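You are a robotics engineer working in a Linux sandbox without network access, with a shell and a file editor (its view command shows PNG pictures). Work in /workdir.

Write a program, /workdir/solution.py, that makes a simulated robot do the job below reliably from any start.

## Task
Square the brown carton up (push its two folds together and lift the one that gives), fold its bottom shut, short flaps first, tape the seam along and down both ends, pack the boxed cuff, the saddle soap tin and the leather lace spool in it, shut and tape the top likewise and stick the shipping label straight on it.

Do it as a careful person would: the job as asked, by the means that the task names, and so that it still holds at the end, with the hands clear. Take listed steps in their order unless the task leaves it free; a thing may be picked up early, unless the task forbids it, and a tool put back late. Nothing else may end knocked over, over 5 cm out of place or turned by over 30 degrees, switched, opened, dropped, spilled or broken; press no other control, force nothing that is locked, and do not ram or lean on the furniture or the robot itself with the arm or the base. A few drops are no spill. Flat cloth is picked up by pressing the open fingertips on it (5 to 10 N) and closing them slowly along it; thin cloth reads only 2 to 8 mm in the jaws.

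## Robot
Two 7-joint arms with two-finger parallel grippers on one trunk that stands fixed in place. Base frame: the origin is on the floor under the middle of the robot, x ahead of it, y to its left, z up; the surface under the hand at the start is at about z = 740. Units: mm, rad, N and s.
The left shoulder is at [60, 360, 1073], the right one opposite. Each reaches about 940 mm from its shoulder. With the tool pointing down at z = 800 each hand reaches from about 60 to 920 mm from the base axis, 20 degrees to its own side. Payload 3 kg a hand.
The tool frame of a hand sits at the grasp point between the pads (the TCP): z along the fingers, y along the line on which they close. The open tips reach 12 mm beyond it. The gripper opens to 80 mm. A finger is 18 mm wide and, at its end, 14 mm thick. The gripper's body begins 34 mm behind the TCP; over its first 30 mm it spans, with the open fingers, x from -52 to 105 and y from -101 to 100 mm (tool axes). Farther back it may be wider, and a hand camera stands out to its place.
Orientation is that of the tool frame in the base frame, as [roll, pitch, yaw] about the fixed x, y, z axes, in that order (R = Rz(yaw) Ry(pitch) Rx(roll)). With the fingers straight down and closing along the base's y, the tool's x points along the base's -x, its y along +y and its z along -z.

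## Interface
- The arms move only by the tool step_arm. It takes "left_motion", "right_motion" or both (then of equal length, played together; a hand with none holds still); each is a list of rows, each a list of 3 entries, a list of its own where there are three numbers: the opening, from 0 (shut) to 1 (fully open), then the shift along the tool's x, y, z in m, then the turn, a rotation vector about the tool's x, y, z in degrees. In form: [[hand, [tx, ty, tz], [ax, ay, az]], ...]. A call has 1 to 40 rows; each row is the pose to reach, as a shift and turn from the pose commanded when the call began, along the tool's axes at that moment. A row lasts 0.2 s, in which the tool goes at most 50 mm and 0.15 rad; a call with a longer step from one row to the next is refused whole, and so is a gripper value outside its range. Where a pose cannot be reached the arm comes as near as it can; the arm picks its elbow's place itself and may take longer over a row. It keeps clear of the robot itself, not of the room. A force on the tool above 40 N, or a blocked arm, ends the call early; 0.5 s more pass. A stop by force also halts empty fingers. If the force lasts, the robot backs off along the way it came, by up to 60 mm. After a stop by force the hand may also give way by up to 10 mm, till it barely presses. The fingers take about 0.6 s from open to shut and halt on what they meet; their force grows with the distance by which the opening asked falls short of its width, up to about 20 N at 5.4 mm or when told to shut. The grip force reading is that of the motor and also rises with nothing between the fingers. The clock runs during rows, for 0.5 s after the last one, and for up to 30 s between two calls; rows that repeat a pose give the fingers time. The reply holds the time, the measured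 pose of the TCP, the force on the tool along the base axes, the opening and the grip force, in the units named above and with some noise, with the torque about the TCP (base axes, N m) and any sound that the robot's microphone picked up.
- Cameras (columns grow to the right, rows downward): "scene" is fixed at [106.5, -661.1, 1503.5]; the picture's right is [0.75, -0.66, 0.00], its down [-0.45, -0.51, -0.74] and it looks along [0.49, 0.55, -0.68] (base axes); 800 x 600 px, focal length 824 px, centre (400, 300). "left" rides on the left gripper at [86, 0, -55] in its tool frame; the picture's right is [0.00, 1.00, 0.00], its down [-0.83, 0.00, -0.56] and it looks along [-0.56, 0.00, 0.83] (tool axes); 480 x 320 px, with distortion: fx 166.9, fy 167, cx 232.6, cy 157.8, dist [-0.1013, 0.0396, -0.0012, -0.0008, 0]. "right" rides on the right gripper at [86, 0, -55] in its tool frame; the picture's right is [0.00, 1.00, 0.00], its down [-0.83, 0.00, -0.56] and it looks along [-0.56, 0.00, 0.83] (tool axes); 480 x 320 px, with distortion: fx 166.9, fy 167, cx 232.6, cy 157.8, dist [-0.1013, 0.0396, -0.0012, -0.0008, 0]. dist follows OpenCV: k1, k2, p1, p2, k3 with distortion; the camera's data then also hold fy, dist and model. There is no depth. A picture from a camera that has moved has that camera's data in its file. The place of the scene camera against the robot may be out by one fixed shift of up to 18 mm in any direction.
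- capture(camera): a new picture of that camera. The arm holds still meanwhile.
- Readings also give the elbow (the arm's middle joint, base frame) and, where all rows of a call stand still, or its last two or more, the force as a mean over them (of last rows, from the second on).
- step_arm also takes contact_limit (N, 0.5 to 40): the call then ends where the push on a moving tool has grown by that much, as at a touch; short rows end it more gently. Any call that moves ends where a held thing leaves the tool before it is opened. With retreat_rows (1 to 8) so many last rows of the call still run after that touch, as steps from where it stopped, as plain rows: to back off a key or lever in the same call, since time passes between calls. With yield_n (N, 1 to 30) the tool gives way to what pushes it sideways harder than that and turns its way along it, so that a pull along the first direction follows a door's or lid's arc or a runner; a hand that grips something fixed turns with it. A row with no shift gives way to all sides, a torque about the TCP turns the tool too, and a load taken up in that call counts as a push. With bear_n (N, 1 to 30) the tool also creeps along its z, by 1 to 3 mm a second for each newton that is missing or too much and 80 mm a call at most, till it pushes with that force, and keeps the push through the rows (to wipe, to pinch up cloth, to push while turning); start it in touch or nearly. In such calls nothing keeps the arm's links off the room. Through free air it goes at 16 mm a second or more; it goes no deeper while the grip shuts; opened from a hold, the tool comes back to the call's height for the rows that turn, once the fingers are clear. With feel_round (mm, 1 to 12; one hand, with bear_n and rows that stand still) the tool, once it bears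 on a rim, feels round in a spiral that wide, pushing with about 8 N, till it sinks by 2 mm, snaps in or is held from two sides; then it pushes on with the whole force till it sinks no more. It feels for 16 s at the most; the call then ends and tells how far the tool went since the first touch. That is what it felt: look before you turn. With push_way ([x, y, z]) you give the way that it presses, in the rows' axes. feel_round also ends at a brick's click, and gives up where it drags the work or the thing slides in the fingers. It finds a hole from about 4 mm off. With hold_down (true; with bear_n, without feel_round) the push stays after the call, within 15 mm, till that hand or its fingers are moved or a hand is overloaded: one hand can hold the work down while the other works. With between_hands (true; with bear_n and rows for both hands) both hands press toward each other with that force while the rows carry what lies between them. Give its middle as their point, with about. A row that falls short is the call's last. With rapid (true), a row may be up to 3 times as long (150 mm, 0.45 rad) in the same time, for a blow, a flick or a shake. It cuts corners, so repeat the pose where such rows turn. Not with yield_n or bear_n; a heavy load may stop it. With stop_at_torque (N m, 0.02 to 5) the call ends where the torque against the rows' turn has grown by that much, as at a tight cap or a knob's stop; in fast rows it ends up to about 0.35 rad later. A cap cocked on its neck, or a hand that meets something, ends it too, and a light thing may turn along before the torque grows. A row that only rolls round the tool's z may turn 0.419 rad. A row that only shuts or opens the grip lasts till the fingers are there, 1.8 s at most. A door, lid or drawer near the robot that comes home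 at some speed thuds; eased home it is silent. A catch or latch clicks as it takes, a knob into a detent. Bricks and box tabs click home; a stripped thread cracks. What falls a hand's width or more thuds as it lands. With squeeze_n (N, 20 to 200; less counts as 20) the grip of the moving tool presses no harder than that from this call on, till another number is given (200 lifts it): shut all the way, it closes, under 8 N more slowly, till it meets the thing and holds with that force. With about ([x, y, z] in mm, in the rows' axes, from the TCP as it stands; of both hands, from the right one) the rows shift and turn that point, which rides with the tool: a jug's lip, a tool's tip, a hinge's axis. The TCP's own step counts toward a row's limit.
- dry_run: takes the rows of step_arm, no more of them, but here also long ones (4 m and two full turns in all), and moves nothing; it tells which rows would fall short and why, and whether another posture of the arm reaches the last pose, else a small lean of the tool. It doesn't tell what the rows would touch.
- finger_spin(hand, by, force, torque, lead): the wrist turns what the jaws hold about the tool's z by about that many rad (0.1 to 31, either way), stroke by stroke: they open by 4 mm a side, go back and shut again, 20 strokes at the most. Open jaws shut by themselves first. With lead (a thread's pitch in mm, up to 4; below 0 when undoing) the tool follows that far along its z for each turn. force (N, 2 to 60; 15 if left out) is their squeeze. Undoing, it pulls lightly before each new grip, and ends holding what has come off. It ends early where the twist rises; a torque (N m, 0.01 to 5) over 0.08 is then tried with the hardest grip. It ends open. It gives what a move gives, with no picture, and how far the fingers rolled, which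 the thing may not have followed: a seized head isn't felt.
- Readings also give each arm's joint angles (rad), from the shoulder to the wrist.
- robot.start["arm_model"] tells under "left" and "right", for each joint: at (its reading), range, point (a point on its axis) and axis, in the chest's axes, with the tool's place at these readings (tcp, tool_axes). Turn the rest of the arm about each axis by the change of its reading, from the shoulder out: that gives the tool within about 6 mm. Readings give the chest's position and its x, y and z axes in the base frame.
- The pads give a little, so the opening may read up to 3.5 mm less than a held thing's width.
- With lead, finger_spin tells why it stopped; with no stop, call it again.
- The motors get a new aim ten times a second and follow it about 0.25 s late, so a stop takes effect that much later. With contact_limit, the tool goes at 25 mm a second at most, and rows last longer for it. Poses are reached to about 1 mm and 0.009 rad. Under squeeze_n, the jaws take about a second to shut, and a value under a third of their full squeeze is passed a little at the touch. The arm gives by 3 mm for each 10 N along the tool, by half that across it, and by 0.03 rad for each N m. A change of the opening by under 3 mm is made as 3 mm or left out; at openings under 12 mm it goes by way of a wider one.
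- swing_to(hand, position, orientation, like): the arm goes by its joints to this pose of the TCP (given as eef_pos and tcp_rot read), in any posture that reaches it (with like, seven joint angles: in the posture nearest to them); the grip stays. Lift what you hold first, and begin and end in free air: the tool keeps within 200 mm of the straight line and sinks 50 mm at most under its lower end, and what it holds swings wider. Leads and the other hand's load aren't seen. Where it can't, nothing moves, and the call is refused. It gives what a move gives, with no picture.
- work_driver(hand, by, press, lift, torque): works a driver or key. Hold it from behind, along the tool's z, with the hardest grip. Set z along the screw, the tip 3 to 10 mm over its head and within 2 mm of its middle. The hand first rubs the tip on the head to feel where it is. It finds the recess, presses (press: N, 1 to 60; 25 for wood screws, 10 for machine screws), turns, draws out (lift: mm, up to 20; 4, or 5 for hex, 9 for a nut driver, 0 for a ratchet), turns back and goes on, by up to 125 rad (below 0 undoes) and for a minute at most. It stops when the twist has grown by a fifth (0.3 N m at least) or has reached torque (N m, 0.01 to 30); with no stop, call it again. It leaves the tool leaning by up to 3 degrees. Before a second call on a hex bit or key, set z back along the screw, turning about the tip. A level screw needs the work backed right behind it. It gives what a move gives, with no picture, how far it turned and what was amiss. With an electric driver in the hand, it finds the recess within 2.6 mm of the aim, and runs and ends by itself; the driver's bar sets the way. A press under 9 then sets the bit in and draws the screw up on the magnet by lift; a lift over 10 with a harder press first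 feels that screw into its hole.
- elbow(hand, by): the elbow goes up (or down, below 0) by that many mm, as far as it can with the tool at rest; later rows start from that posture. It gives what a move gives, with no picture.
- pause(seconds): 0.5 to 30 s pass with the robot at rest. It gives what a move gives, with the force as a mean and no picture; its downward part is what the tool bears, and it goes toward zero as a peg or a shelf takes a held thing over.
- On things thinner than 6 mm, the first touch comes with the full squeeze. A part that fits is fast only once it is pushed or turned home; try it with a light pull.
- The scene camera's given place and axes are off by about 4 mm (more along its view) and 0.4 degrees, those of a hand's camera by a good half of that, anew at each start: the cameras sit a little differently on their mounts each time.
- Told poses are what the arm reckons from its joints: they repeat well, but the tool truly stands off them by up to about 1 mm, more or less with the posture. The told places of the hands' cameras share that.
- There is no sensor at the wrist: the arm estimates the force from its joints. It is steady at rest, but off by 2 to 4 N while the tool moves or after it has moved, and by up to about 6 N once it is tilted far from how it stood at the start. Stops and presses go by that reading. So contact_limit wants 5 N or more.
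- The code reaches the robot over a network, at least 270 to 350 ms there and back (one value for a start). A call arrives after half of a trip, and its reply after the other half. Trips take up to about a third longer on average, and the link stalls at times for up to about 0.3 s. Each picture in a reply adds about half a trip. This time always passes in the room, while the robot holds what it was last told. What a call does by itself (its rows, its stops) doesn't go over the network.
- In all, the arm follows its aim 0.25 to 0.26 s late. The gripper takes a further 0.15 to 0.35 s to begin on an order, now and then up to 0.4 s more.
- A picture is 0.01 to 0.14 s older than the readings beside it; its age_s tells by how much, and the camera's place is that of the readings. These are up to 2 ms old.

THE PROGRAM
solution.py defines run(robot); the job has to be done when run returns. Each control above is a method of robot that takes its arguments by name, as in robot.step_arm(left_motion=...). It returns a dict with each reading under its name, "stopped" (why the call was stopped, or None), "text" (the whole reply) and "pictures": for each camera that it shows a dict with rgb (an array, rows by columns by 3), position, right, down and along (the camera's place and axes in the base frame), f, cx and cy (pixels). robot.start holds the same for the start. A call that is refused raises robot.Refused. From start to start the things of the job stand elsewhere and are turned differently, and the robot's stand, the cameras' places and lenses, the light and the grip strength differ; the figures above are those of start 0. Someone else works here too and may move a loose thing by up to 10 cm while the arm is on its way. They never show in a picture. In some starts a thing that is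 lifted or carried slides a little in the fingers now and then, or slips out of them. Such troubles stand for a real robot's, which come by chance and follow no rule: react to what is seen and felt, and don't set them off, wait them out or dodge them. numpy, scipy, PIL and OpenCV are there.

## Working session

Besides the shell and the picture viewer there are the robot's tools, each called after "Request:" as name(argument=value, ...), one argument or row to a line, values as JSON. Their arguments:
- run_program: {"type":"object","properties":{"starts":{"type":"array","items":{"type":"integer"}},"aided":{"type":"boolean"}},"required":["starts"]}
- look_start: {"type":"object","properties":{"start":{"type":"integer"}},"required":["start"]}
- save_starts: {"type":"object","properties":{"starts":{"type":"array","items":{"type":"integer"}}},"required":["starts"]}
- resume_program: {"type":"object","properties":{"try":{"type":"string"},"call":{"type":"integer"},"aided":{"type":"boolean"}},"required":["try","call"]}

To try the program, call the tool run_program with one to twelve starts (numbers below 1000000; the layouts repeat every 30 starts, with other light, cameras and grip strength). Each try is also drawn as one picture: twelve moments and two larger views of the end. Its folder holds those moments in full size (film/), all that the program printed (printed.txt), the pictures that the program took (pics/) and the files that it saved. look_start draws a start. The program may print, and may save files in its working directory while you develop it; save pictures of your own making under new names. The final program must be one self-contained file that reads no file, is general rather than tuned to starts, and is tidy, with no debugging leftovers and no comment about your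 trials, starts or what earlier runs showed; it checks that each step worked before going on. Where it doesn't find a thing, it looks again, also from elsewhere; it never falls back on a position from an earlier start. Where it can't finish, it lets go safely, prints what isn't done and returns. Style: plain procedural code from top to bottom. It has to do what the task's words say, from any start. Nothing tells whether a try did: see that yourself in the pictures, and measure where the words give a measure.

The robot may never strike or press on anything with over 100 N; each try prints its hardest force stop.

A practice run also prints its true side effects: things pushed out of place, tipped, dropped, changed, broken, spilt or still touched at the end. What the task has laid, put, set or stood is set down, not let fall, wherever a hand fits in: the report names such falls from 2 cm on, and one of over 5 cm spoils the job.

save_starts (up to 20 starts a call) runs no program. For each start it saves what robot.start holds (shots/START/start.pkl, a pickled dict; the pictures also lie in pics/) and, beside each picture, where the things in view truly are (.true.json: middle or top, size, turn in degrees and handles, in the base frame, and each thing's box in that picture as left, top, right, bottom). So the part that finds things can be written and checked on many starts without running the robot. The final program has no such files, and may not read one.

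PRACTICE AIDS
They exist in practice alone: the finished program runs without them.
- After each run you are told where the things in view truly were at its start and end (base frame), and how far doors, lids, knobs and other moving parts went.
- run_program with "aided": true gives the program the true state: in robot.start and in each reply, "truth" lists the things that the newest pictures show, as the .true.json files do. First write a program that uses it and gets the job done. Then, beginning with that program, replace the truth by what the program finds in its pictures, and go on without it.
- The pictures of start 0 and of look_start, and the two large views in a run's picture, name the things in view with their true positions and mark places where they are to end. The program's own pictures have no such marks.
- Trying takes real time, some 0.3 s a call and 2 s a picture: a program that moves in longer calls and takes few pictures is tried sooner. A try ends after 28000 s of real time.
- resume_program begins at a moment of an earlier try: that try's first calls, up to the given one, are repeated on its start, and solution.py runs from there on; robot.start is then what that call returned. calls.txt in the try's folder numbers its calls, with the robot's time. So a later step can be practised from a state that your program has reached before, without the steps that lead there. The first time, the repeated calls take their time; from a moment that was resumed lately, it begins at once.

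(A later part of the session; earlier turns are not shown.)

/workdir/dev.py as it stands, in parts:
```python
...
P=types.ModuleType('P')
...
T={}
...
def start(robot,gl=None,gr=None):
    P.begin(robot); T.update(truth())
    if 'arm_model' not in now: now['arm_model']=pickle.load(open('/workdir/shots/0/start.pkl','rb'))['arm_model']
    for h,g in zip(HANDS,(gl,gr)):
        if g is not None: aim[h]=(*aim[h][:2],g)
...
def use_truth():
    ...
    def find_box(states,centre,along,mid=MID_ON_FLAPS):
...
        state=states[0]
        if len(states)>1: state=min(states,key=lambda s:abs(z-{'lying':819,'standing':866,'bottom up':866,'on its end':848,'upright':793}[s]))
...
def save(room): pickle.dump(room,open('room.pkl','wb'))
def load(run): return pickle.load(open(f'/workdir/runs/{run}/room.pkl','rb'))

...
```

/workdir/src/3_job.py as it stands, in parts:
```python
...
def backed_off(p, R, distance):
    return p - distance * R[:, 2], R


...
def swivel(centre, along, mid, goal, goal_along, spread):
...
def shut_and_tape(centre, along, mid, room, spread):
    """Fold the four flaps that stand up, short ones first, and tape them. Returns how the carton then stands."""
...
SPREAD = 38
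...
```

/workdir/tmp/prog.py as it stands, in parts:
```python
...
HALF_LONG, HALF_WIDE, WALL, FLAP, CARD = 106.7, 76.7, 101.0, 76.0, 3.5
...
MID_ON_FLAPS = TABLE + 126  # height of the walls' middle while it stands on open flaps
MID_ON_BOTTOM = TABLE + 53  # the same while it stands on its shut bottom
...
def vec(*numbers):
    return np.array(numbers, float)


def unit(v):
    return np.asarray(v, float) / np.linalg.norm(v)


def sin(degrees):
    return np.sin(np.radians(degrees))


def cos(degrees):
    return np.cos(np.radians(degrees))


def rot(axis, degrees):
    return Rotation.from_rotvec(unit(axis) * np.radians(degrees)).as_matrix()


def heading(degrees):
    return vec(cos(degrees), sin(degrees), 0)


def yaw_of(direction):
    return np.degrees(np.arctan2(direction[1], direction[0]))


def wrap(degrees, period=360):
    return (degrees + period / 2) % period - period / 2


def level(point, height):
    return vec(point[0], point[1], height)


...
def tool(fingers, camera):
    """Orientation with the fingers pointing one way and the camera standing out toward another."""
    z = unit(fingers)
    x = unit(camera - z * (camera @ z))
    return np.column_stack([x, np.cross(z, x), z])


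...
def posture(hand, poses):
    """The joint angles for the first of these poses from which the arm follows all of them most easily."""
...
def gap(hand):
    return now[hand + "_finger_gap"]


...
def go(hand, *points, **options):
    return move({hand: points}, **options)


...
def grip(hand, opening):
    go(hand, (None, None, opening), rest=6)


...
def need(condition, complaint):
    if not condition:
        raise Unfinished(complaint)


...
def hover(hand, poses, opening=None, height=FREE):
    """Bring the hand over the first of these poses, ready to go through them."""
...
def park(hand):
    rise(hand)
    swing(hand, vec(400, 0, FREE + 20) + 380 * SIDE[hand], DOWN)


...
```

```bash
cd /workdir; cat src/3_job.py
```

```text
# ---------------------------------------------------------------- the goods

GOODS_LEAN = 20
HAND_OUTLINE = np.array(
    [(x, y, z) for x in (-9, 9) for y in (-54, -40, 40, 54) for z in (12, -10)]
    + [(x, y, z) for x in (-31, 31) for y in (-104, 104) for z in (-34, -110)]
    + [(-52, 0, -43), (108, 0, -48), (108, 0, -80)]
    + [(60 * cos(a), 60 * sin(a), -200) for a in range(0, 360, 45)], float)


def outside_block(points, centre, along, half, top):
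    """How far points lie outside an upright block."""
    offset = points - centre
    over = np.column_stack([np.abs(offset @ along) - half[0], np.abs(offset @ np.cross(Z, along)) - half[1],
                            points[:, 2] - top])
    return np.linalg.norm(np.maximum(over, 0), axis=1) + np.minimum(over.max(axis=1), 0)


def room_for_hand(p, R, name, room):
    """The least distance from the open hand to the things round the named one."""
    points = p + HAND_OUTLINE @ R.T
    foot, back = room["leaflet"]
    gaps = [((foot - points) @ back + 0.57 * (points[:, 2] - TABLE)).min() * 0.87,
            room["left"] + 90 - points[:, 1].max()]
    for other, (centre, along) in room["goods"].items():
        if other != name:
            length, width, height = GOODS[other]
            gaps.append(outside_block(points, centre, along, (length / 2, width / 2), TABLE + height).min())
    if room["flat"] is not None:
        gaps.append(outside_block(points, *room["flat"], (FLAT_LONG / 2, FLAT_WIDE / 2), FLAT_TOP).min() + 8)
    return min(gaps)


def goods_tool(yaw, lean, roll=0):
    """Fingers down and closing across the yaw, leaning about their closing line and rolled about the other."""
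    return rot(Z, yaw) @ rot(X, roll) @ rot(Y, lean) @ DOWN


def backed_off(p, R, distance):
    return p - distance * R[:, 2], R


def choose_grasp(name, room, leans):
    """The best grasp that keeps clear of the neighbours and suits the arm: place, orientation and lean."""
    centre, along = room["goods"][name]
    length, width, height = GOODS[name]
    yaws = [yaw_of(along), yaw_of(-along)] if length > width else range(-90, 91, 15)
    options = []
    for yaw, lean, roll, depth in itertools.product(yaws, leans, (0, -15, 15), (10, 3)):
        p, R = level(centre, TABLE + height - depth), goods_tool(yaw, lean, roll)
        score = min(room_for_hand(p, R, name, room), 14) - abs(yaw) / 45 + (lean - abs(roll)) / 8 + depth / 3
        options.append((score, p, R, lean))
    for _, p, R, lean in sorted(options, key=lambda option: -option[0]):
        if posture("left", [backed_off(p, R, 110), (p + 42 * Z, R), (p, R)])[0] < 0.3:
            return p, R, lean
    raise Unfinished(f"the {name} is out of reach")


def holds(name):
    return abs(gap("left") - GOODS[name][1]) < 6


def pick_up(name, room, leans):
    """Take one of the goods in the left hand and lift it a little. Returns the grasp."""
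    for _ in range(6):
        p, R, lean = choose_grasp(name, room, leans)
        if apart(p, place("left")) > 130 or np.trace(facing("left").T @ R) < 2.5:
            hover("left", [backed_off(p, R, 110), (p, R)], 1, TABLE + 230)
        go("left", (*backed_off(p, R, 110), 1), rest=1)
        expected = p
        room["goods"][name] = find_good(name, room)
        p, R, lean = choose_grasp(name, room, leans)
        if apart(p, expected) > 25 or np.trace(facing("left").T @ R) < 2.8:
            continue
        if go("left", backed_off(p, R, 55)) and go("left", p, step=12, contact_limit=10):
            grip("left", 0)
            go("left", p + 42 * Z, step=15, rest=1)
            if holds(name):
                return p, R, lean
            if gap("left") > 10:
                touch("left", p)
            grip("left", 1)
        go("left", backed_off(p, R, 110))
    raise Unfinished(f"the {name} could not be picked up")


def set_aside(name, spot, room):
    """Carry one of the goods, low over the table, to a spot."""
    for _ in range(4):
        p, R, lean = pick_up(name, room, (GOODS_LEAN, 0, -GOODS_LEAN))
        p, R = level(spot, p[2]), goods_tool(0, lean)
        go("left", (p + 42 * Z, R), step=25, turn=0.1)
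        if holds(name):
            go("left", p + 12 * Z)
            touch("left", p - 3 * Z)
        grip("left", 1)
        go("left", backed_off(p, R, 110), rest=1)
        room["goods"][name] = (level(spot, TABLE), X)
        room["goods"][name] = find_good(name, room)
        if apart(room["goods"][name][0], spot) < 30:
            return
    raise Unfinished(f"the {name} could not be set aside")


def clear_the_bench(room):
    """Stand the goods in a row along the table's left edge, out of the way of the hands."""
    near_to_far = sorted(GOODS, key=lambda name: room["goods"][name][0][0])
    for name in sorted(GOODS, key=lambda name: -room["goods"][name][0][1]):
        set_aside(name, vec(room["front"] + 85 + 120 * near_to_far.index(name), room["left"] - 62, 0), room)


# ---------------------------------------------------------------- squaring the carton

def pressing_poses(centre, yaw):
    """Both hands with their shut tips on the flat carton, on a line through its middle."""
    poses = []
    for hand in HANDS:
        out = rot(Z, yaw) @ SIDE[hand]
        poses.append((level(centre + 98 * out, FLAT_TOP + 14), tool(-Z * cos(12) - out * sin(12), out), 0))
    return poses


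def slide_flat(room, goal):
    """Slide and turn the flat carton under both hands till it lies at the goal, its folds left and right."""
    for _ in range(8):
        centre, along = room["flat"] = find_flat(room)
        turn = wrap(-90 - yaw_of(along))
        if apart(centre, goal) < 15 and abs(turn) < 3:
            return
        stroke = np.clip(turn, -60, 60)
        end = goal - 25 * X * (abs(turn) > 40)
        start = pressing_poses(centre, -stroke / 2)
        for hand, pose, last in zip(HANDS, start, pressing_poses(end, stroke / 2)):
            hover(hand, [pose, last], 0, TABLE + 230)
        together([[(p + 12 * Z, R) for p, R, _ in start]])
        sunk = []
        for hand, (p, _, _) in zip(HANDS, start):
            need(touch(hand, p - 10 * Z), "the flat carton was not felt")
            sunk.append((place(hand)[2] - 2.5 - p[2]) * Z)
        way = []
        for share in np.linspace(0, 1, 9):
            middle = centre + (end - centre) * vec(min(1, 2.5 * share), share, 0)
            way.append([(p + low, R) for (p, R, _), low in zip(pressing_poses(middle, stroke * (share - 0.5)), sunk)])
        together(way, step=12)
        move({hand: [place(hand) + 100 * Z] for hand in HANDS})
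    raise Unfinished("the flat carton could not be laid straight")


def square_up(room):
    """Stop the left fold with one hand, push the right fold toward it and carry it up and over."""
    centre, along = room["flat"]
    centre = level(centre, TABLE)
    stop, upright = centre - 205 * along + 12 * Z, tool(-Z, -along)
    hook = (centre + 173 * along + 30 * Z, tool(-0.16 * along - Z, np.cross(along, Z)))
    hover("left", [(stop, upright)], 0.6, TABLE + 230)
    hover("right", [hook], 0.5, TABLE + 230)
    move({"left": [stop + 60 * Z, stop + 9 * Z], "right": [hook[0] + 60 * Z, hook[0]]})
    need(touch("left", stop - 6 * Z, 5), "the table was not felt")
    stop = level(centre - 189 * along, place("left")[2] + 1.5)
    go("left", level(place("left"), stop[2]), stop, step=5)
    need(touch("right", hook[0] - 20 * Z, 5), "the right fold was not felt")
    go("right", place("right") + Z)
    need(touch("right", place("right") - 30 * along, 10), "the folds could not be pushed together")
    hinge = place("right") - 150 * along

    def arc(angle):
        squeeze = np.interp(angle, (20, 24, 76, 82), (4, 2, 2, 6))
        return hinge + (150 - squeeze) * (along * cos(angle) + Z * sin(angle))

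    def giving_way(angle):
        lean = np.interp(angle, (36, 66), (0, 22))
        return stop - 10 * sin(lean) * along + 7 * sin(lean) * Z, tool(along * sin(lean) - Z * cos(lean), -along)

    need(together([(giving_way(a), arc(a)) for a in [*range(0, 21, 2), *range(22, 83, 3)]], step=9, rest=2),
         "the carton would not open")
    trace("open")
    go("left", place("left") - 60 * along + 150 * Z, place("left") - 90 * along + 260 * Z)
    go("right", *map(arc, [*range(86, 135, 4), 136]))
    wait(12)
    go("right", *[arc(a) + (2 if a > 92 else 11) * Z for a in range(130, 79, -5)])
    go("right", place("right") + 40 * Z + 40 * along)
    return level(centre - 75 * along, TABLE), along


# ---------------------------------------------------------------- turning the carton

def squeeze_poses(point, across, back, half, tilt=14):
    """Both hands, nearly level, with their tips on opposite walls and their cameras toward `back`."""
    poses = []
    for hand in HANDS:
        inward = -across * np.sign(across @ SIDE[hand])
        poses.append((point - inward * (half + 12 * cos(tilt) + 9 * sin(tilt)),
                      tool(inward * cos(tilt) - back * sin(tilt), back)))
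    return poses


def quarter_turn(start, end, axis, half, corners, offset, first_roll):
    """Squeeze the carton between the hands, lift it and turn it by a right angle about a level axis.

    start and end are the middle of its walls; corners and offset (where it is held) count from there.
    If the hold is lost on the way, the hands stop and leave it.
    """
    back = rot(axis, first_roll) @ Z
    askew = wrap(90 - yaw_of(axis), 180)

    def held(angle, lift, clear=-3.5):
        Q = rot(Z, askew * angle / 90) @ rot(axis, angle)
        middle = start + (end - start) * angle / 90
        middle[2] = TABLE + lift - min(Q[2] @ corner for corner in corners)
        return squeeze_poses(middle + Q @ offset, Q @ axis, Q @ back, half + clear)

    def squeeze():
        return np.linalg.norm(place("left") - place("right")) - np.linalg.norm(aim["left"][0] - aim["right"][0])

    for hand, over, first, last in zip(HANDS, held(0, 110, 60), held(0, 0), held(90, 0)):
        hover(hand, [over, first, last], 0.8)
    together([held(0, 110, 60), held(0, 10, 30), held(0, 0, 10)])
    together([held(0, 0)], step=4, rest=2)
    firm = max(squeeze() - 3.3, 3)
    for angle in range(0, 91, 15):
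        if not together([held(max(0, angle - 7), 14), held(angle, 14)], step=12, turn=0.09, rest=1) or squeeze() < firm:
            trace(f"lost at {angle}")
            together([held(angle, 14, 35)], step=10)
            break
    else:
        together([held(90, -2)], step=4, rest=2)
        together([held(90, 0, 35)], step=10)
    move({hand: [place(hand) + 130 * Z + 25 * SIDE[hand]] for hand in HANDS})


def block_corners(*spans):
    return [sum(parts) for parts in itertools.product(*spans)]


def stand_bottom_up(centre, along, spot):
    """Stand the lying tube on its far flaps."""
    for _ in range(5):
        state, centre, along = find_box(("lying", "standing"), centre, along)
        if state == "standing":
            return centre, along
        ahead = np.cross(Z, along)
        corners = block_corners((-126 * ahead, 126 * ahead), (-79 * Z, 79 * Z))
        quarter_turn(centre, spot, -along, HALF_LONG + CARD / 2, corners, 25 * Z, -38)
        centre = (centre + spot) / 2
    raise Unfinished("the carton could not be stood on end")


def turn_upright(centre, along, spot):
    """Turn the carton from its open flaps over its far end onto its taped bottom."""
    for _ in range(7):
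        state, centre, along = find_box(("bottom up", "on its end", "upright"), centre, along)
        if state == "upright":
            return centre, along
        axis, half = np.cross(Z, along), HALF_WIDE + CARD / 2
        if state == "bottom up":
            corners = block_corners((-109 * along, 109 * along), (-126 * Z, 53 * Z))
            quarter_turn(centre, spot + 30 * X, axis, half, corners, 0 * Z, -50)
        else:
            corners = block_corners((-126 * along, 53 * along), (-109 * Z, 109 * Z))
            quarter_turn(centre, spot, axis, half, corners, 35 * Z - 15 * along, -76)
    raise Unfinished("the carton could not be turned upright")


def swivel(centre, along, mid, goal, goal_along, spread):
    """Pinch the far or the right long flap, which leans out by `spread`, and turn the carton on the spot."""
    out, goal_out = (np.cross(Z, v) * np.sign(np.cross(Z, v) @ (X - Y)) for v in (along, goal_along))
    turn = wrap(yaw_of(goal_out) - yaw_of(out))
    up = Z * cos(spread) + out * sin(spread)
    reach, R = HALF_WIDE * out + WALL / 2 * Z + 50 * up, tool(-up, np.cross(out, Z))
    lift = 12 * (mid == MID_ON_FLAPS)
    way = [(level(centre + (goal - centre) * share, mid) + rot(Z, turn * share) @ reach, rot(Z, turn * share) @ R)
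           for share in np.linspace(0, 1, 7)]
    hover("right", [backed_off(*way[0], 55), *way[::3]], 0.6)
    go("right", backed_off(*way[0], 55))
    need(go("right", way[0][0], step=12, contact_limit=8), "the long flap could not be pinched")
    grip("right", 0)
    need(1 < gap("right") < 7, "the long flap was missed")
    go("right", *[(p + lift * Z, R) for p, R in way], way[-1], step=20, turn=0.1)
    grip("right", 0.6)
    go("right", backed_off(*way[-1], 80))
    return goal, rot(Z, turn) @ along


# ---------------------------------------------------------------- folding the flaps

def finger_on(point, R, normal, side):
    """Where the open hand stands when the tip of its finger on that side touches a plane at the point."""
    sign = np.sign(R[:, 1] @ side)
    corners = np.array([(x, sign * y, 12) for x in (-9, 9) for y in (40, 54)]) @ R.T
    middle = corners.mean(axis=0)
    return point - middle + normal * ((middle - corners) @ normal).max()


def folding_poses(hinges, across, half, angle, radius, tilt, splay=0, clear=2):
    """Both hands, each with its inner finger on one of two facing flaps that are folded by this angle."""
    poses = []
    for hand in HANDS:
        out = across * np.sign(across @ SIDE[hand])
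        toward = np.cross(Z, out) * -np.sign(np.cross(Z, out)[0])
        lean = out * cos(splay) - toward * sin(splay)
        R = tool(-lean * sin(tilt) - Z * cos(tilt), toward * cos(splay) + out * sin(splay))
        normal = out * cos(angle) + Z * sin(angle)
        point = hinges + half * out + radius * (Z * cos(angle) - out * sin(angle)) + clear * normal
        poses.append((finger_on(point, R, normal, -out), R, 1))
    return poses


def reach_behind_flaps(poses):
    for hand, pose in zip(HANDS, poses):
        hover(hand, [pose], 1)
    together([[(p + 50 * Z,) for p, _, _ in poses], poses])


def fold_short_flaps(centre, along, mid, most):
    """Fold both short flaps in together, and so far past flat that they stay about flat."""
    def at(angle, clear=2):
        radius = np.interp(angle, (0, 20, 45, 70, 90, 135), (66, 58, 48, 40, 36, 38))
        return folding_poses(level(centre, mid + 47), along, HALF_LONG, angle, radius,
                             np.interp(angle, (90, 130), (18, 8)), 15, clear)

    reach_behind_flaps(at(0, 20))
    together([at(angle) for angle in [*range(0, most, 10), most]], step=15)
    wait(25)
    together([at(angle) for angle in (140, 120, 100, 80)], step=15)
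    move({hand: [place(hand) + 130 * Z] for hand in HANDS})


def fold_long_flaps(centre, along, mid, spread):
    """Crease both long flaps down together. Let go, they stand about half open."""
    def at(angle, clear=2):
        radius = np.interp(angle, (0, 20, 45, 70), (66, 58, 46, 34))
        clear += np.interp(angle, (-45, -25), (4, 0))
        return folding_poses(level(centre, mid + 51), np.cross(Z, along), HALF_WIDE, angle, radius, 25, 0, clear)

    first = at(-spread, 2)
    reach_behind_flaps([(p + 22 * SIDE[hand], R, 1) for hand, (p, R, _) in zip(HANDS, first)])
    together([first] + [at(angle) for angle in range(-30, 91, 10) if angle > -spread], step=15)
    wait(8)
    together([at(angle) for angle in (70, 50, 30)], step=15)
    move({hand: [place(hand) + 80 * Z + 30 * SIDE[hand]] for hand in HANDS})


def spread_long_flaps(centre, along):
    """Bend both long flaps outward together, so that a hand fits in between them."""
    def at(angle):
        poses = []
        for hand in HANDS:
            out = np.cross(Z, along) * np.sign(np.cross(Z, along) @ SIDE[hand])
            R = tool(-Z * cos(22) - out * sin(22), out)
            tip = level(centre, MID_ON_BOTTOM + 51) + HALF_WIDE * out + 58 * (Z * cos(angle) + out * sin(angle))
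            poses.append((tip - R @ vec(11, 0, 13), R, 0.8))
        return poses

    for hand, (p, R, _) in zip(HANDS, at(-16)):
        hover(hand, [(p + 90 * SIDE[hand], R), (p, R)], 0.8)
    together([[(p + 60 * Z,) for p, _, _ in at(-16)], at(-16)])
    together([at(angle) for angle in range(0, 71, 10)], step=12)
    wait(8)
    together([at(angle) for angle in (55, 40, 25)], step=15)
    move({hand: [place(hand) + 70 * Z, place(hand) + 110 * Z + 70 * SIDE[hand]] for hand in HANDS})


# ---------------------------------------------------------------- taping

def gun_grasp(gun):
    """The grasp on the lying gun's handle, close behind the roll."""
    grip_point, nose = gun
    return level(grip_point, TABLE + 29), tool(-Z, -nose)


def take_gun(room):
    for _ in range(5):
        p, R = gun_grasp(room["gun"])
        hover("right", [(p + 130 * Z, R), (p, R), (p + 270 * Z, DOWN)], 0.65, TABLE + 230)
        go("right", p + 130 * Z, rest=1)
        room["gun"] = find_gun(room)
        p, R = gun_grasp(room["gun"])
        if apart(p, place("right")) > 25:
            continue
        if go("right", (p + 55 * Z, R)) and go("right", p, step=12, contact_limit=10):
            grip("right", 0)
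            if abs(gap("right") - 22) < 3:
                go("right", p + 30 * Z, step=10)
                return
            grip("right", 0.65)
        go("right", p + 130 * Z)
    raise Unfinished("the tape gun could not be picked up")


def put_gun_back(room):
    p, R = gun_grasp(room["gun"])
    go("right", (p + vec(0, 100, 300), DOWN), (p + 200 * Z, R), p + 15 * Z, step=25, turn=0.1)
    touch("right", p - 4 * Z, 5)
    grip("right", 0.65)
    go("right", p + 150 * Z)


def gun_pose(roller, run, pitch):
    """The hand's pose with the gun's roller at a point. At pitch 90 its nose points down, at less it trails."""
    nose, under = -run * cos(pitch) - Z * sin(pitch), run * sin(pitch) - Z * cos(pitch)
    return roller - 180 * nose - 31 * under, tool(np.cross(nose, under), -nose)


def tape_seam(centre, along, mid, room):
    """Hold the long flaps shut and run one strip up the far end, along the seam and down the near end."""
    run, top = -along, level(centre, mid + 53)
    far, near = top - (HALF_LONG + CARD / 2) * run, top + (HALF_LONG + CARD / 2) * run

    def roller(edge, points):
        return [gun_pose(edge + ahead * run + up * Z, run, pitch) for ahead, up, pitch in points]

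    up_far_end = roller(far, [(-4, -62, 100), (-3, -16, 100), (-5, -6, 100), (-8, 4, 102), (-3, 10, 104),
                              (10, 8, 108), (65, 8, 110)])
    along_seam = roller(far, [(85, 8, 85), (110, 8, 60), (160, 8, 45)])
    down_near_end = roller(near, [(-5, 9, 40), (8, 9, 40), (14, 4, 38), (13, -4, 36), (8, -8, 36), (4, -12, 36),
                                  (1, -16, 36), (1, -60, 36)])
    cut = roller(near, [(4, -60, 42), (4, -60, 53), (40, -60, 53)])

    take_gun(room)
    ready = roller(far, [(-20, 50, 100)])[0]
    go("right", place("right") + 120 * Z, (place("right") + vec(0, 100, 270), DOWN), (ready[0] - 170 * Y, ready[1]),
       step=25, turn=0.1)
    swing("right", ready[0] - 170 * Y, ready[1], [up_far_end[0], along_seam[1], down_near_end[-1]])
    print(np.round(now["right_joint angles"], 2))

    press = top + 45 * run
    hover("left", [(press, tool(-Z, run))], 0.8)
    go("left", press + 58 * Z)
    go("left", (press + 36 * Z, None, 0.7), (press + 21 * Z, None, 0.5), (press + 14 * Z, None, 0.4), step=6, rest=3)
    go("left", press + 6 * Z, step=3, rest=2)
    trace("held")

    go("right", ready, *roller(far, [(-20, -62, 100)]), step=20)
    go("right", up_far_end[0], step=5, rest=2)
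    trace("far wall")
    go("right", *up_far_end[1:2], step=6, turn=0.05, rest=1)
    trace("up")
    go("right", *up_far_end[2:], step=6, turn=0.05, rest=1)
    trace("on top")

    left = np.cross(run, Z)
    steady = (top - 30 * run + 62 * left + 7 * Z, tool(-left - 1.2 * Z, left))
    go("left", press + 25 * Z, press + 40 * left + 50 * Z, (steady[0] + 120 * left + 90 * Z, steady[1], 0.8))
    go("right", *along_seam, step=8, turn=0.05, rest=1)
    trace("seam")
    go("left", steady[0] + 30 * Z)
    go("left", steady[0], step=6, rest=2)
    go("right", *down_near_end, step=6, turn=0.05, rest=1)
    trace("near wall")
    go("right", *cut, step=6, turn=0.05, rest=1)
    trace("cut")
    go("left", steady[0] + 70 * Z + 30 * left, steady[0] + 150 * Z + 150 * left)
    go("right", *roller(near, [(45, 50, 65)]), step=20)
    go("right", place("right") - 120 * Y, step=20)
    put_gun_back(room)


def shut_and_tape(centre, along, mid, room, spread):
    """Fold the four flaps that stand up, short ones first, and tape them. Returns how the carton then stands."""
    fold_short_flaps(centre, along, mid, 157)
    _, centre, along = find_box(("short flaps in",), centre, along, mid)
    park("left")
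    centre, along = swivel(centre, along, mid, room["spot"], X, spread)
    _, centre, along = find_box(("short flaps in",), centre, along, mid)
    fold_long_flaps(centre, along, mid, spread)
    _, centre, along = find_box(("half shut",), centre, along, mid)
    along = along * np.sign(along[0])
    tape_seam(centre, along, mid, room)
    return find_box(("shut",), centre, along, mid)[1:]


# ---------------------------------------------------------------- packing

PACKING_LEAN = 28
SPREAD = 38


def set_down_inside(name, spot, camera_side, room):
    """Carry one of the goods into the carton and stand it on a spot. The hand only fits in lengthwise."""
    p, R, lean = pick_up(name, room, (PACKING_LEAN,))
    p, R = spot + (p[2] - TABLE) * Z, goods_tool(yaw_of(-camera_side), lean)
    over = level(p, TABLE + 235)
    go("left", level(place("left"), over[2]), (over, R), step=25, turn=0.1)
    if holds(name):
        go("left", p + 6 * Z, step=8, contact_limit=10)
        trace("in")
        if place("left")[2] < p[2] + 16:
            touch("left", p - 3 * Z)
            trace(f"down {place('left')[2] - p[2]:.1f}")
            grip("left", 0.95)
    go("left", level(place("left"), over[2]), step=20)


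def pack(centre, along, room):
    """Lay the cuff on the carton's floor, then stand the tin and the spool on it."""
    across = np.cross(Z, along)
    cuff = centre - 12 * across + (CARD + 0.5) * Z
    set_down_inside("boxed cuff", cuff, -across, room)
    set_down_inside("saddle soap tin", cuff - 27 * across + 36 * Z, -across, room)
    set_down_inside("leather lace spool", cuff + 29 * across + 36 * Z, across, room)
```

```bash
cd /workdir; cat dev.py; cat solution.py; cat tmp/off.py; cat tmp/t.py; ls runs | tail -20
```

```text
import sys,pickle,json,numpy as np,glob,types
P=types.ModuleType('P')
src=''.join(open(f).read() for f in sorted(glob.glob('/workdir/src/*.py')))
open('prog.py','w').write(src)
exec(compile(src,'prog.py','exec'),P.__dict__)
globals().update({k:v for k,v in P.__dict__.items() if not k.startswith('__')})
T={}
def truth():
    return {t['name']:t for t in now.get('truth',[])}
def parts():
    s=''
    for n,t in sorted(truth().items()):
        if 'now' in t: s+=''.join(w[0] for w in n.split()[2:]).replace('f','F',0)+f"={t['now']:.0f} "
    return s
def trace(tag='',hands=HANDS):
    s=f"[{now['t']:.0f}] {tag}:"
    for h in hands: s+=f" {h[0].upper()} e={(place(h)-aim[h][0]).round().astype(int).tolist()} F={force(h).round().astype(int).tolist()}"
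    s+=' '+' '.join(x.split('heard')[1].strip(': ')[:30] for x in heard[trace.n:]); trace.n=len(heard)
    print(s)
trace.n=0
P.trace=trace
_take=P.take_in
def take_in(r):
    _take(r); T.update(truth())
    bad=[l for l in r['text'].split('\n') if 'out of reach' in l]
    if (r['stopped'] and 'as much as was asked' not in r['stopped']) or bad:
        f=sys._getframe(1); st=[]
        while f and len(st)<5:
            if f.f_code.co_filename=='prog.py' and f.f_code.co_name not in('move','go','together'): st.append(f'{f.f_code.co_name}:{f.f_lineno}')
            f=f.f_back
        print(f"!! [{r['t']:.0f}]",st[:2],str(r['stopped'])[:110],[b[:230] for b in bad])
    return r
P.take_in=take_in
def start(robot,gl=None,gr=None):
    P.begin(robot); T.update(truth())
    if 'arm_model' not in now: now['arm_model']=pickle.load(open('/workdir/shots/0/start.pkl','rb'))['arm_model']
    for h,g in zip(HANDS,(gl,gr)):
        if g is not None: aim[h]=(*aim[h][:2],g)
NP=[0]
def cap(c,name=None,**meta):
    r=take_in(P.robot.capture(camera=c)); pic=r['pictures'][c]
    if name:
        name=f'v{NP[0]:02d}_{name}'.replace(' ','_'); NP[0]+=1
        cv2.imwrite(name+'.png',np.asarray(pic['rgb'])[:,:,::-1])
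        d={k:(np.asarray(v).tolist()) for k,v in pic.items() if k!='rgb'}; d['truth']=now.get('truth'); d['tcp']=[place(c).tolist(),facing(c).tolist()] if c!='scene' else None
        d.update({k:np.asarray(v).tolist() for k,v in meta.items()})
        json.dump(d,open(name+'.json','w'))
    return pic
LOOK=tool(-Z*cos(19)-X*sin(19),-X)
def look(h,target,height,name,**meta):
    p=level(target,height)-LOOK@vec(86,0,-55)
    o=HANDS[h=='left']
    if apart(place(o),p)<300: park(o)
    hover(h,[(p,LOOK)],1,min(FREE,p[2])); go(h,p,rest=1); return cap(h,name,**meta)
def tflat():
    t=truth()['brown carton inside']; u=heading(t['yaw']); return level(t['top'],TABLE)+75*u+44.5*np.cross(Z,u),u
def tgood(n): t=T[n]; return level(t['centre'],TABLE),heading(t['yaw'])
def tgun():
    t=T['red tape gun']; n=heading(t['yaw']); return level(t['handles'][0],TABLE)+54*n,n
def tbox():
    W={}
    for cam in (None,'scene','right'):
        if cam: cap(cam)
        t=truth(); W.update({k:vec(*t[f'brown carton {k} wall']['centre']) for k in('left','right','back') if f'brown carton {k} wall' in t})
        if 'brown carton' in t: W['front']=vec(*t['brown carton']['centre'])
        if len(W)>=3: break
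    fb=[k for k in('back','front') if k in W]; lr=[k for k in('left','right') if k in W]
    if len(lr)==2: c=(W['right']+W['left'])/2
    elif len(fb)==2: c=(W['front']+W['back'])/2
    elif fb and lr:
        d=W[lr[0]]-W[fb[0]]; u=heading(T['brown carton inside']['yaw']); c=W[lr[0]]-u*np.sign(u@d)*HALF_LONG
    else: raise Exception('walls unseen '+str(list(t)))
    if lr and abs((W[lr[0]]-c)[2])<40: return level(c,TABLE),unit(level(W[lr[0]]-c,0)),c[2]
    if abs((W[fb[0]]-c)[2])<20: return level(c,TABLE),np.cross(unit(level(W[fb[0]]-c,0)),Z),c[2]
    raise Exception('yaw unseen '+str(W))
def use_truth():
    P.GOODS={'boxed cuff':(85,55,36),'saddle soap tin':(54,54,27),'leather lace spool':(50,50,36)}
    def survey():
        park('left'); park('right')
        look('right',vec(410,-340,0),TABLE+400,'surveyR'); look('left',vec(410,340,0),TABLE+400,'surveyL'); look('left',vec(410,30,0),TABLE+400,'surveyM'); cap('scene','surveyS')
        if 'card bundle' not in T or 'carton leaflet' not in T: look('left',vec(620,300,0),TABLE+400,'surveyF')
        b=T['card bundle']['centre']; l=T['carton leaflet']; back=heading(l['yaw']+90)
        back=heading(wrap(l['yaw'],90))
        return dict(front=b[0]-520,left=b[1]+195,leaflet=(level(l['centre'],TABLE)-80*back,back),goods={n:tgood(n) for n in P.GOODS},flat=tflat(),gun=tgun(),label=(vec(*T['shipping label']['centre']),heading(T['shipping label']['yaw']+90)))
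    def find_good(n,room): cap('left',n.split()[-1]); return tgood(n)
    def find_flat(room): look('left',room['flat'][0],TABLE+330,'flat'); print('flat',tflat()[0].round(),yaw_of(tflat()[1]).round()); return tflat()
    def find_gun(room): cap('right','gun'); return tgun()
    def find_box(states,centre,along,mid=MID_ON_FLAPS):
        look('left',centre,mid+330,states[0],mid=mid,guess=[centre,along]); ps=parts(); c,u,z=tbox(); u=u*np.sign(u@along)
        state=states[0]
        if len(states)>1: state=min(states,key=lambda s:abs(z-{'lying':819,'standing':866,'bottom up':866,'on its end':848,'upright':793}[s]))
        print(f"[{now['t']:.0f}] box {state}: {c[:2].round()} off {(c-centre)[:2].round()} yaw {yaw_of(u):.0f} ({yaw_of(along):.0f}) z={z}",ps); return state,c,u
    for k,f in locals().items(): setattr(P,k,f); globals()[k]=f
def save(room): pickle.dump(room,open('room.pkl','wb'))
def load(run): return pickle.load(open(f'/workdir/runs/{run}/room.pkl','rb'))

def plan(room):
    front,mid=room['front'],room['left']-620
    foot,back=room['leaflet']; y=max(mid+70,70,room['label'][0][1]+400)
    room['spot']=vec(np.clip(foot[0]-(y-foot[1])*back[1]/back[0]-215,420,490),y,TABLE); print('spot',room['spot'].round())
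    nose=room['gun'][0]+195*room['gun'][1]
    return vec(front+175,max(mid+80,nose[1]+310,room['label'][0][1]+390),TABLE)
import sys; sys.path.insert(0,'/workdir')
import dev; from dev import *
def run(robot):
    start(robot,1,.8); use_truth(); room=load('052_start26'); save(room); room['flat']=None
    c,u=vec(494,78,740),heading(-5); park('left')
    c,u=swivel(c,u,MID_ON_BOTTOM,room['spot'],Y,SPREAD)
    _,c,u=P.find_box(('packed',),c,u,MID_ON_BOTTOM); print([(n,T[n]['centre'],T[n].get('tilt')) for n in P.GOODS])
    c,u=shut_and_tape(c,u,MID_ON_BOTTOM,room,SPREAD)
import sys; sys.path.insert(0,'/workdir')
import os; os.chdir('/workdir/tmp')
import dev; from dev import *
now.update(pickle.load(open('/workdir/shots/0/start.pkl','rb')))
from off import *
np.set_printoptions(precision=2,suppress=True,linewidth=200)
for cx,cy in((490,70),(420,170),(420,70),(490,190)):
  for mid,spread in ((866,0),(793,38)):
    way=[]
    for out in (-Y,heading(-45),X):
        up = Z * cos(spread) + out * sin(spread)
        way.append((vec(cx,cy,mid)+HALF_WIDE * out + WALL / 2 * Z + 50 * up, tool(-up, np.cross(out, Z))))
    c,q=posture('right',way); print(cx,cy,mid,round(c,2))
    for p,R in way:
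        q,c=solve_arm('right',p,R,q); print('    ',p.round(),q,round(c,2))
038_start12
039_start12
040_start12
041_start12
042_start12
043_start12
044_start1
044_start26
045_start26
046_start26
047_start26
048_start26
049_start26
050_start26
051_start26
052_start26
053_start26
054_start26
055_start26
056_start26
```

```bash
cd /workdir/tmp; cat > t.py <<'E'
from off import *
np.set_printoptions(precision=2,suppress=True,linewidth=200)
for cx,cy in((490,70),(420,170),(420,70),(490,190)):
  for hand in HANDS:
   for outs in ((SIDE[hand],unit(X+SIDE[hand]),X),(SIDE[hand],unit(-X+SIDE[hand]),-X)):
    s=''
    for cam in (1,-1):
     for lean in (0,15,25,38):
      way=[]
      for out in outs:
        up = Z * cos(lean) + out * sin(lean)
        p,R=vec(cx,cy,793)+HALF_WIDE * out + WALL / 2 * Z + 50 * up, tool(-up, cam*np.cross(out, Z))
        way.append((p,R))
      way=[(way[0][0]+130*Z,way[0][1])]+way+[(way[-1][0]+130*Z,way[-1][1])]
      c,q=posture(hand,way); s+=f' {c:5.2f}'
     s+=' |'
    print(cx,cy,hand,outs[-1],s)
E
python t.py; python - <<'E'
import pickle,numpy as np
d=pickle.load(open('/workdir/shots/0/start.pkl','rb'))
m=d['arm_model']['right']
for k,v in m.items(): print(k,np.round(v,2).tolist())
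E
```

```text
490 70 left [1. 0. 0.]   0.64  0.72  0.77  1.10 |  0.00  0.00  0.01  0.01 |
490 70 left [-1. -0. -0.]   0.00  0.04  2.43  0.68 |  0.63  0.64  2.20  0.68 |
490 70 right [1. 0. 0.]   0.00  0.00  0.01  0.23 |  0.47  0.60  0.70  1.57 |
490 70 right [-1. -0. -0.]   0.52  0.57  0.58  2.56 |  0.00  0.00  0.01  2.59 |
420 170 left [1. 0. 0.]   0.73  0.76  0.73  0.84 |  0.05  0.07  0.05  0.03 |
420 170 left [-1. -0. -0.]   0.17  0.48  1.20  5.82 |  0.28  0.51  0.99  0.98 |
420 170 right [1. 0. 0.]   0.00  0.00  0.01  0.26 |  0.30  0.41  0.49  0.89 |
420 170 right [-1. -0. -0.]   0.60  0.75  0.84  1.06 |  0.00  0.00  0.72  1.06 |
420 70 left [1. 0. 0.]   0.60  0.63  0.64  0.79 |  0.00  0.02  0.02  0.02 |
420 70 left [-1. -0. -0.]   0.03  0.21  2.68  2.96 |  0.41  7.39  2.57  0.81 |
420 70 right [1. 0. 0.]   0.00  0.00  0.01  0.01 |  0.42  0.49  0.53  0.60 |
420 70 right [-1. -0. -0.]   0.61  0.67  4.95  1.34 |  0.00  0.00  0.72  1.34 |
490 190 left [1. 0. 0.]   0.85  0.92  1.22  1.62 |  0.00  0.00  0.01  0.01 |
490 190 left [-1. -0. -0.]   0.03  0.36  0.83  0.85 |  0.19  4.09  0.55  0.63 |
490 190 right [1. 0. 0.]   0.00  0.09  2.24  8.99 |  0.40  0.92  3.33 10.01 |
490 190 right [-1. -0. -0.]   0.62  0.68  0.74  3.02 |  0.00  0.00  0.23  0.33 |
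at [0.37, -0.03, 0.09, 2.1, 0.0, 1.07, 0.46]
range [[-2.86, 2.86], [-1.73, 1.73], [-2.86, 2.86], [0.1, 3.04], [-2.86, 2.86], [-0.58, 3.12], [-3.65, 2.08]]
point [[60.0, -360.0, 0.0], [60.0, -360.0, 0.0], [51.3, -363.3, 315.9], [125.1, -326.6, 318.3], [462.2, -159.5, 205.5], [462.2, -159.5, 205.5], [541.1, -120.4, 98.5]]
axis [[0.0, 0.0, 1.0], [-0.36, 0.93, 0.0], [-0.03, -0.01, 1.0], [-0.45, 0.9, -0.0], [0.79, 0.39, -0.48], [-0.44, 0.9, 0.0], [0.0, 0.0, -1.0]]Traceback (most recent call last):
  File "<stdin>", line 4, in <module>
    return _wrapfunc(a, 'round', decimals=decimals, out=out)
    return _wrapit(obj, method, *args, **kwds)
    result = getattr(arr, method)(*args, **kwds)
numpy._core._exceptions._UFuncOutputCastingError: Cannot cast ufunc 'multiply' output from dtype('float64') to dtype('bool') with casting rule 'same_kind'
```

```bash
cd /workdir; python - <<'E'
s=open('src/3_job.py').read()
a=s.index('def swivel('); b=s.index('# ---------------------------------------------------------------- folding the flaps')
s=s[:a]+'''def swivel(centre, along, mid, goal, goal_along, spread):
    """Pinch the far or the left long flap, which leans out by `spread`, and turn the carton on the spot."""
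    out, goal_out = (np.cross(Z, v) * np.sign(np.cross(Z, v) @ (X + Y)) for v in (along, goal_along))
    turn = wrap(yaw_of(goal_out) - yaw_of(out))
    up = Z * cos(spread) + out * sin(spread)
    reach, R = HALF_WIDE * out + WALL / 2 * Z + 50 * up, tool(-up, np.cross(Z, out))
    lift = 12 * (mid == MID_ON_FLAPS)
    way = [(level(centre + (goal - centre) * share, mid) + rot(Z, turn * share) @ reach, rot(Z, turn * share) @ R)
           for share in np.linspace(0, 1, 7)]
    hover("left", [backed_off(*way[0], 55), *way[::3]], 0.6)
    go("left", backed_off(*way[0], 55))
    need(go("left", way[0][0], step=12, contact_limit=8), "the long flap could not be pinched")
    grip("left", 0)
    need(1 < gap("left") < 7, "the long flap was missed")
    go("left", *[(p + lift * Z, R) for p, R in way], way[-1], step=20, turn=0.1)
    grip("left", 0.6)
    go("left", backed_off(*way[-1], 70))
    return goal, rot(Z, turn) @ along


'''+s[b:]
s=s.replace('''    park("left")
    centre, along = swivel(''','''    centre, along = swivel(''')
open('src/3_job.py','w').write(s)
E
cat > solution.py <<'E'
import sys; sys.path.insert(0,'/workdir')
import dev; from dev import *
def run(robot):
    start(robot,1,.8); use_truth(); room=load('052_start26'); save(room); room['flat']=None
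    c,u=vec(494,78,740),heading(-5)
    c,u=swivel(c,u,MID_ON_BOTTOM,room['spot'],Y,SPREAD)
    _,c,u=P.find_box(('packed',),c,u,MID_ON_BOTTOM); print([(n,T[n]['centre'],T[n].get('tilt')) for n in P.GOODS])
    c,u=shut_and_tape(c,u,MID_ON_BOTTOM,room,SPREAD)
E
```

```text
(no output)
```

Request:
resume_program(
  try="055_start26",
  call=335,
  aided=true,
)

```text
start 26: the program ran to its end; ended at 1064 s after 97 calls; force stops 1, the hardest at 42 N; side effects: none; picture: runs/057_start26/film.png
truly, at the start (base frame, mm): brown carton middle [500.0, 95.0, 742.0], turned -90.0 degrees; boxed cuff middle [588.0, 428.0, 758.0], turned -116.0 degrees; brown carton inside top [455.0, 95.0, 818.0], turned -90.0 degrees; saddle soap tin middle [660.0, 239.0, 753.0], turned -30.0 degrees; leather lace spool middle [465.0, 386.0, 758.0], turned 152.0 degrees; shipping label middle [610.0, -365.0, 815.0], turned -90.0 degrees; brown carton back wall middle [500.0, -55.0, 751.0], turned to 178.0 degrees (shut 90.0, open 0.0); brown carton back bottom flap middle [411.0, -55.0, 751.0], turned to 0.0 degrees (shut 90.0, open 0.0); brown carton back top flap middle [589.0, -55.0, 751.0], turned to 0.0 degrees (shut 90.0, open 0.0); red tape gun middle [440.0, -381.0, 769.0], turned 90.0 degrees; brown carton front bottom flap middle [411.0, 95.0, 742.0], turned to 0.0 degrees (shut 90.0, open 0.0); brown carton front top flap middle [589.0, 95.0, 742.0], turned to 0.0 degrees (shut 90.0, open 0.0); brown carton left wall middle [500.0, 125.0, 748.0], turned to 2.0 degrees (shut 90.0, open 0.0); label feeder middle [636.0, -365.0, 777.0], turned -90.0 degrees; brown carton left bottom flap middle [415.0, 125.0, 748.0], turned to 0.0 degrees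 (shut 90.0, open 0.0); brown carton left top flap middle [585.0, 125.0, 748.0], turned to 0.0 degrees (shut 90.0, open 0.0)
truly, at the end (base frame, mm): brown carton middle [522.0, 159.0, 792.0], turned 9.0 degrees; shipping label middle [610.0, -365.0, 815.0], turned -90.0 degrees; red tape gun middle [443.0, -388.0, 769.0], turned 90.0 degrees; brown carton back top flap middle [547.0, 46.0, 843.0], turned to 90.3 degrees (shut 90.0, open 0.0); brown carton front top flap middle [528.0, 121.0, 843.0], turned to 90.3 degrees (shut 90.0, open 0.0); brown carton right top flap middle [606.0, 94.0, 837.0], turned to 93.2 degrees (shut 90.0, open 0.0); brown carton left top flap middle [470.0, 74.0, 838.0], turned to 91.6 degrees (shut 90.0, open 0.0); label feeder middle [636.0, -365.0, 777.0], turned -90.0 degrees; brown carton back wall middle [554.0, 9.0, 792.0], turned to 92.6 degrees (shut 90.0, open 0.0); brown carton right wall middle [643.0, 101.0, 792.0], turned to 87.4 degrees (shut 90.0, open 0.0); brown carton left wall middle [432.0, 66.0, 792.0], turned to 87.4 degrees (shut 90.0, open 0.0); carton leaflet middle [869.0, -15.0, 873.0], turned -90.0 degrees; taped parcel middle [870.0, -440.0, 800.0], turned -87.0 degrees
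truly, parts that move: brown carton back wall turns from 90 (shut) to 0 (open) degrees: 178 at the start, 92.5 to 178 on the way, 92.6 at the end; brown carton back bottom flap turns from 90 (shut) to 0 (open) degrees: 0 at the start, 0 to 90 on the way, 90 at the end; brown carton back top flap turns from 90 (shut) to 0 (open) degrees: 0 at the start, -37.9 to 90.4 on the way, 90.3 at the end; brown carton front bottom flap turns from 90 (shut) to 0 (open) degrees: 0 at the start, 0 to 90.3 on the way, 90 at the end; brown carton front top flap turns from 90 (shut) to 0 (open) degrees: 0 at the start, -38 to 90.4 on the way, 90.3 at the end; brown carton left wall turns from 90 (shut) to 0 (open) degrees: 2 at the start, 2 to 87.5 on the way, 87.4 at the end; brown carton left bottom flap turns from 90 (shut) to 0 (open) degrees: 0 at the start, 0 to 95.5 on the way, 95.3 at the end; brown carton left top flap turns from 90 (shut) to 0 (open) degrees: 0 at the start, -1.5 to 151 on the way, 91.6 at the end
[834] box packed: [492.  70.] off [2. 0.] yaw -90 (-90) z=792.0 bbf=90 btf=-38 bw=92 fbf=90 ftf=-37 lbf=95 ltf=-1 lw=88 rbf=96 rtf=-1 rw=88 
[('boxed cuff', [478.0, 68.0, 762.0], 0), ('saddle soap tin', [452.0, 66.0, 793.0], 0), ('leather lace spool', [508.0, 72.0, 798.0], 0)]
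[886] box short flaps in: [492.  70.] off [0. 0.] yaw -90 (-90) z=792.0 bbf=90 btf=-38 bw=92 fbf=90 ftf=-37 lbf=95 ltf=92 lw=88 rbf=96 rtf=94 rw=88 
[917] box short flaps in: [489.  70.] off [-1.  0.] yaw -0 (-0) z=792.0 bbf=90 btf=-38 bw=92 fbf=90 ftf=-38 lbf=95 ltf=92 lw=88 rbf=96 rtf=93 rw=88 
[950] box half shut: [489.  71.] off [0. 0.] yaw -1 (-0) z=792.0 bbf=90 btf=45 bw=92 fbf=90 ftf=45 lbf=95 ltf=92 lw=88 rbf=96 rtf=93 rw=88 
[ 0.1   0.46 -0.01  1.85  1.65  1.5   1.01]
[991] held: L e=[0, 0, 4] F=[2, 1, 10] R e=[0, 0, 0] F=[-2, 6, -3] 
[997] far wall: L e=[0, 0, 4] F=[-2, 1, 11] R e=[2, -1, 0] F=[5, 4, -1] rip
[1000] up: L e=[0, 0, 4] F=[-2, 1, 11] R e=[2, -1, 0] F=[6, 2, -4] rip, snap, rip
[1004] on top: L e=[0, 0, 4] F=[-1, 1, 10] R e=[1, 0, 3] F=[0, 4, 7] rip, rip, rip
[1017] seam: L e=[0, 0, 1] F=[1, 1, -5] R e=[0, 1, 1] F=[-2, 4, 6] rip, rip, rip, rip
[1028] near wall: L e=[3, 2, 6] F=[8, 1, 7] R e=[-7, 1, 5] F=[-25, 0, 24] rip, rip, rip
!! [1031] ['tape_seam:726', 'shut_and_tape:743'] stopped in row 7 (right hand): the force on the tool passed its limit at 42 N (the readings are from after the []
[1031] cut: L e=[3, 3, 6] F=[2, 1, -2] R e=[0, 0, 0] F=[0, 6, -1] 
[1063] box shut: [538.  84.] off [48. 12.] yaw 9 (-1) z=792.0 bbf=90 btf=90 bw=93 fbf=90 ftf=90 ltf=92 lw=87 rbf=96 rtf=93 rw=87
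```

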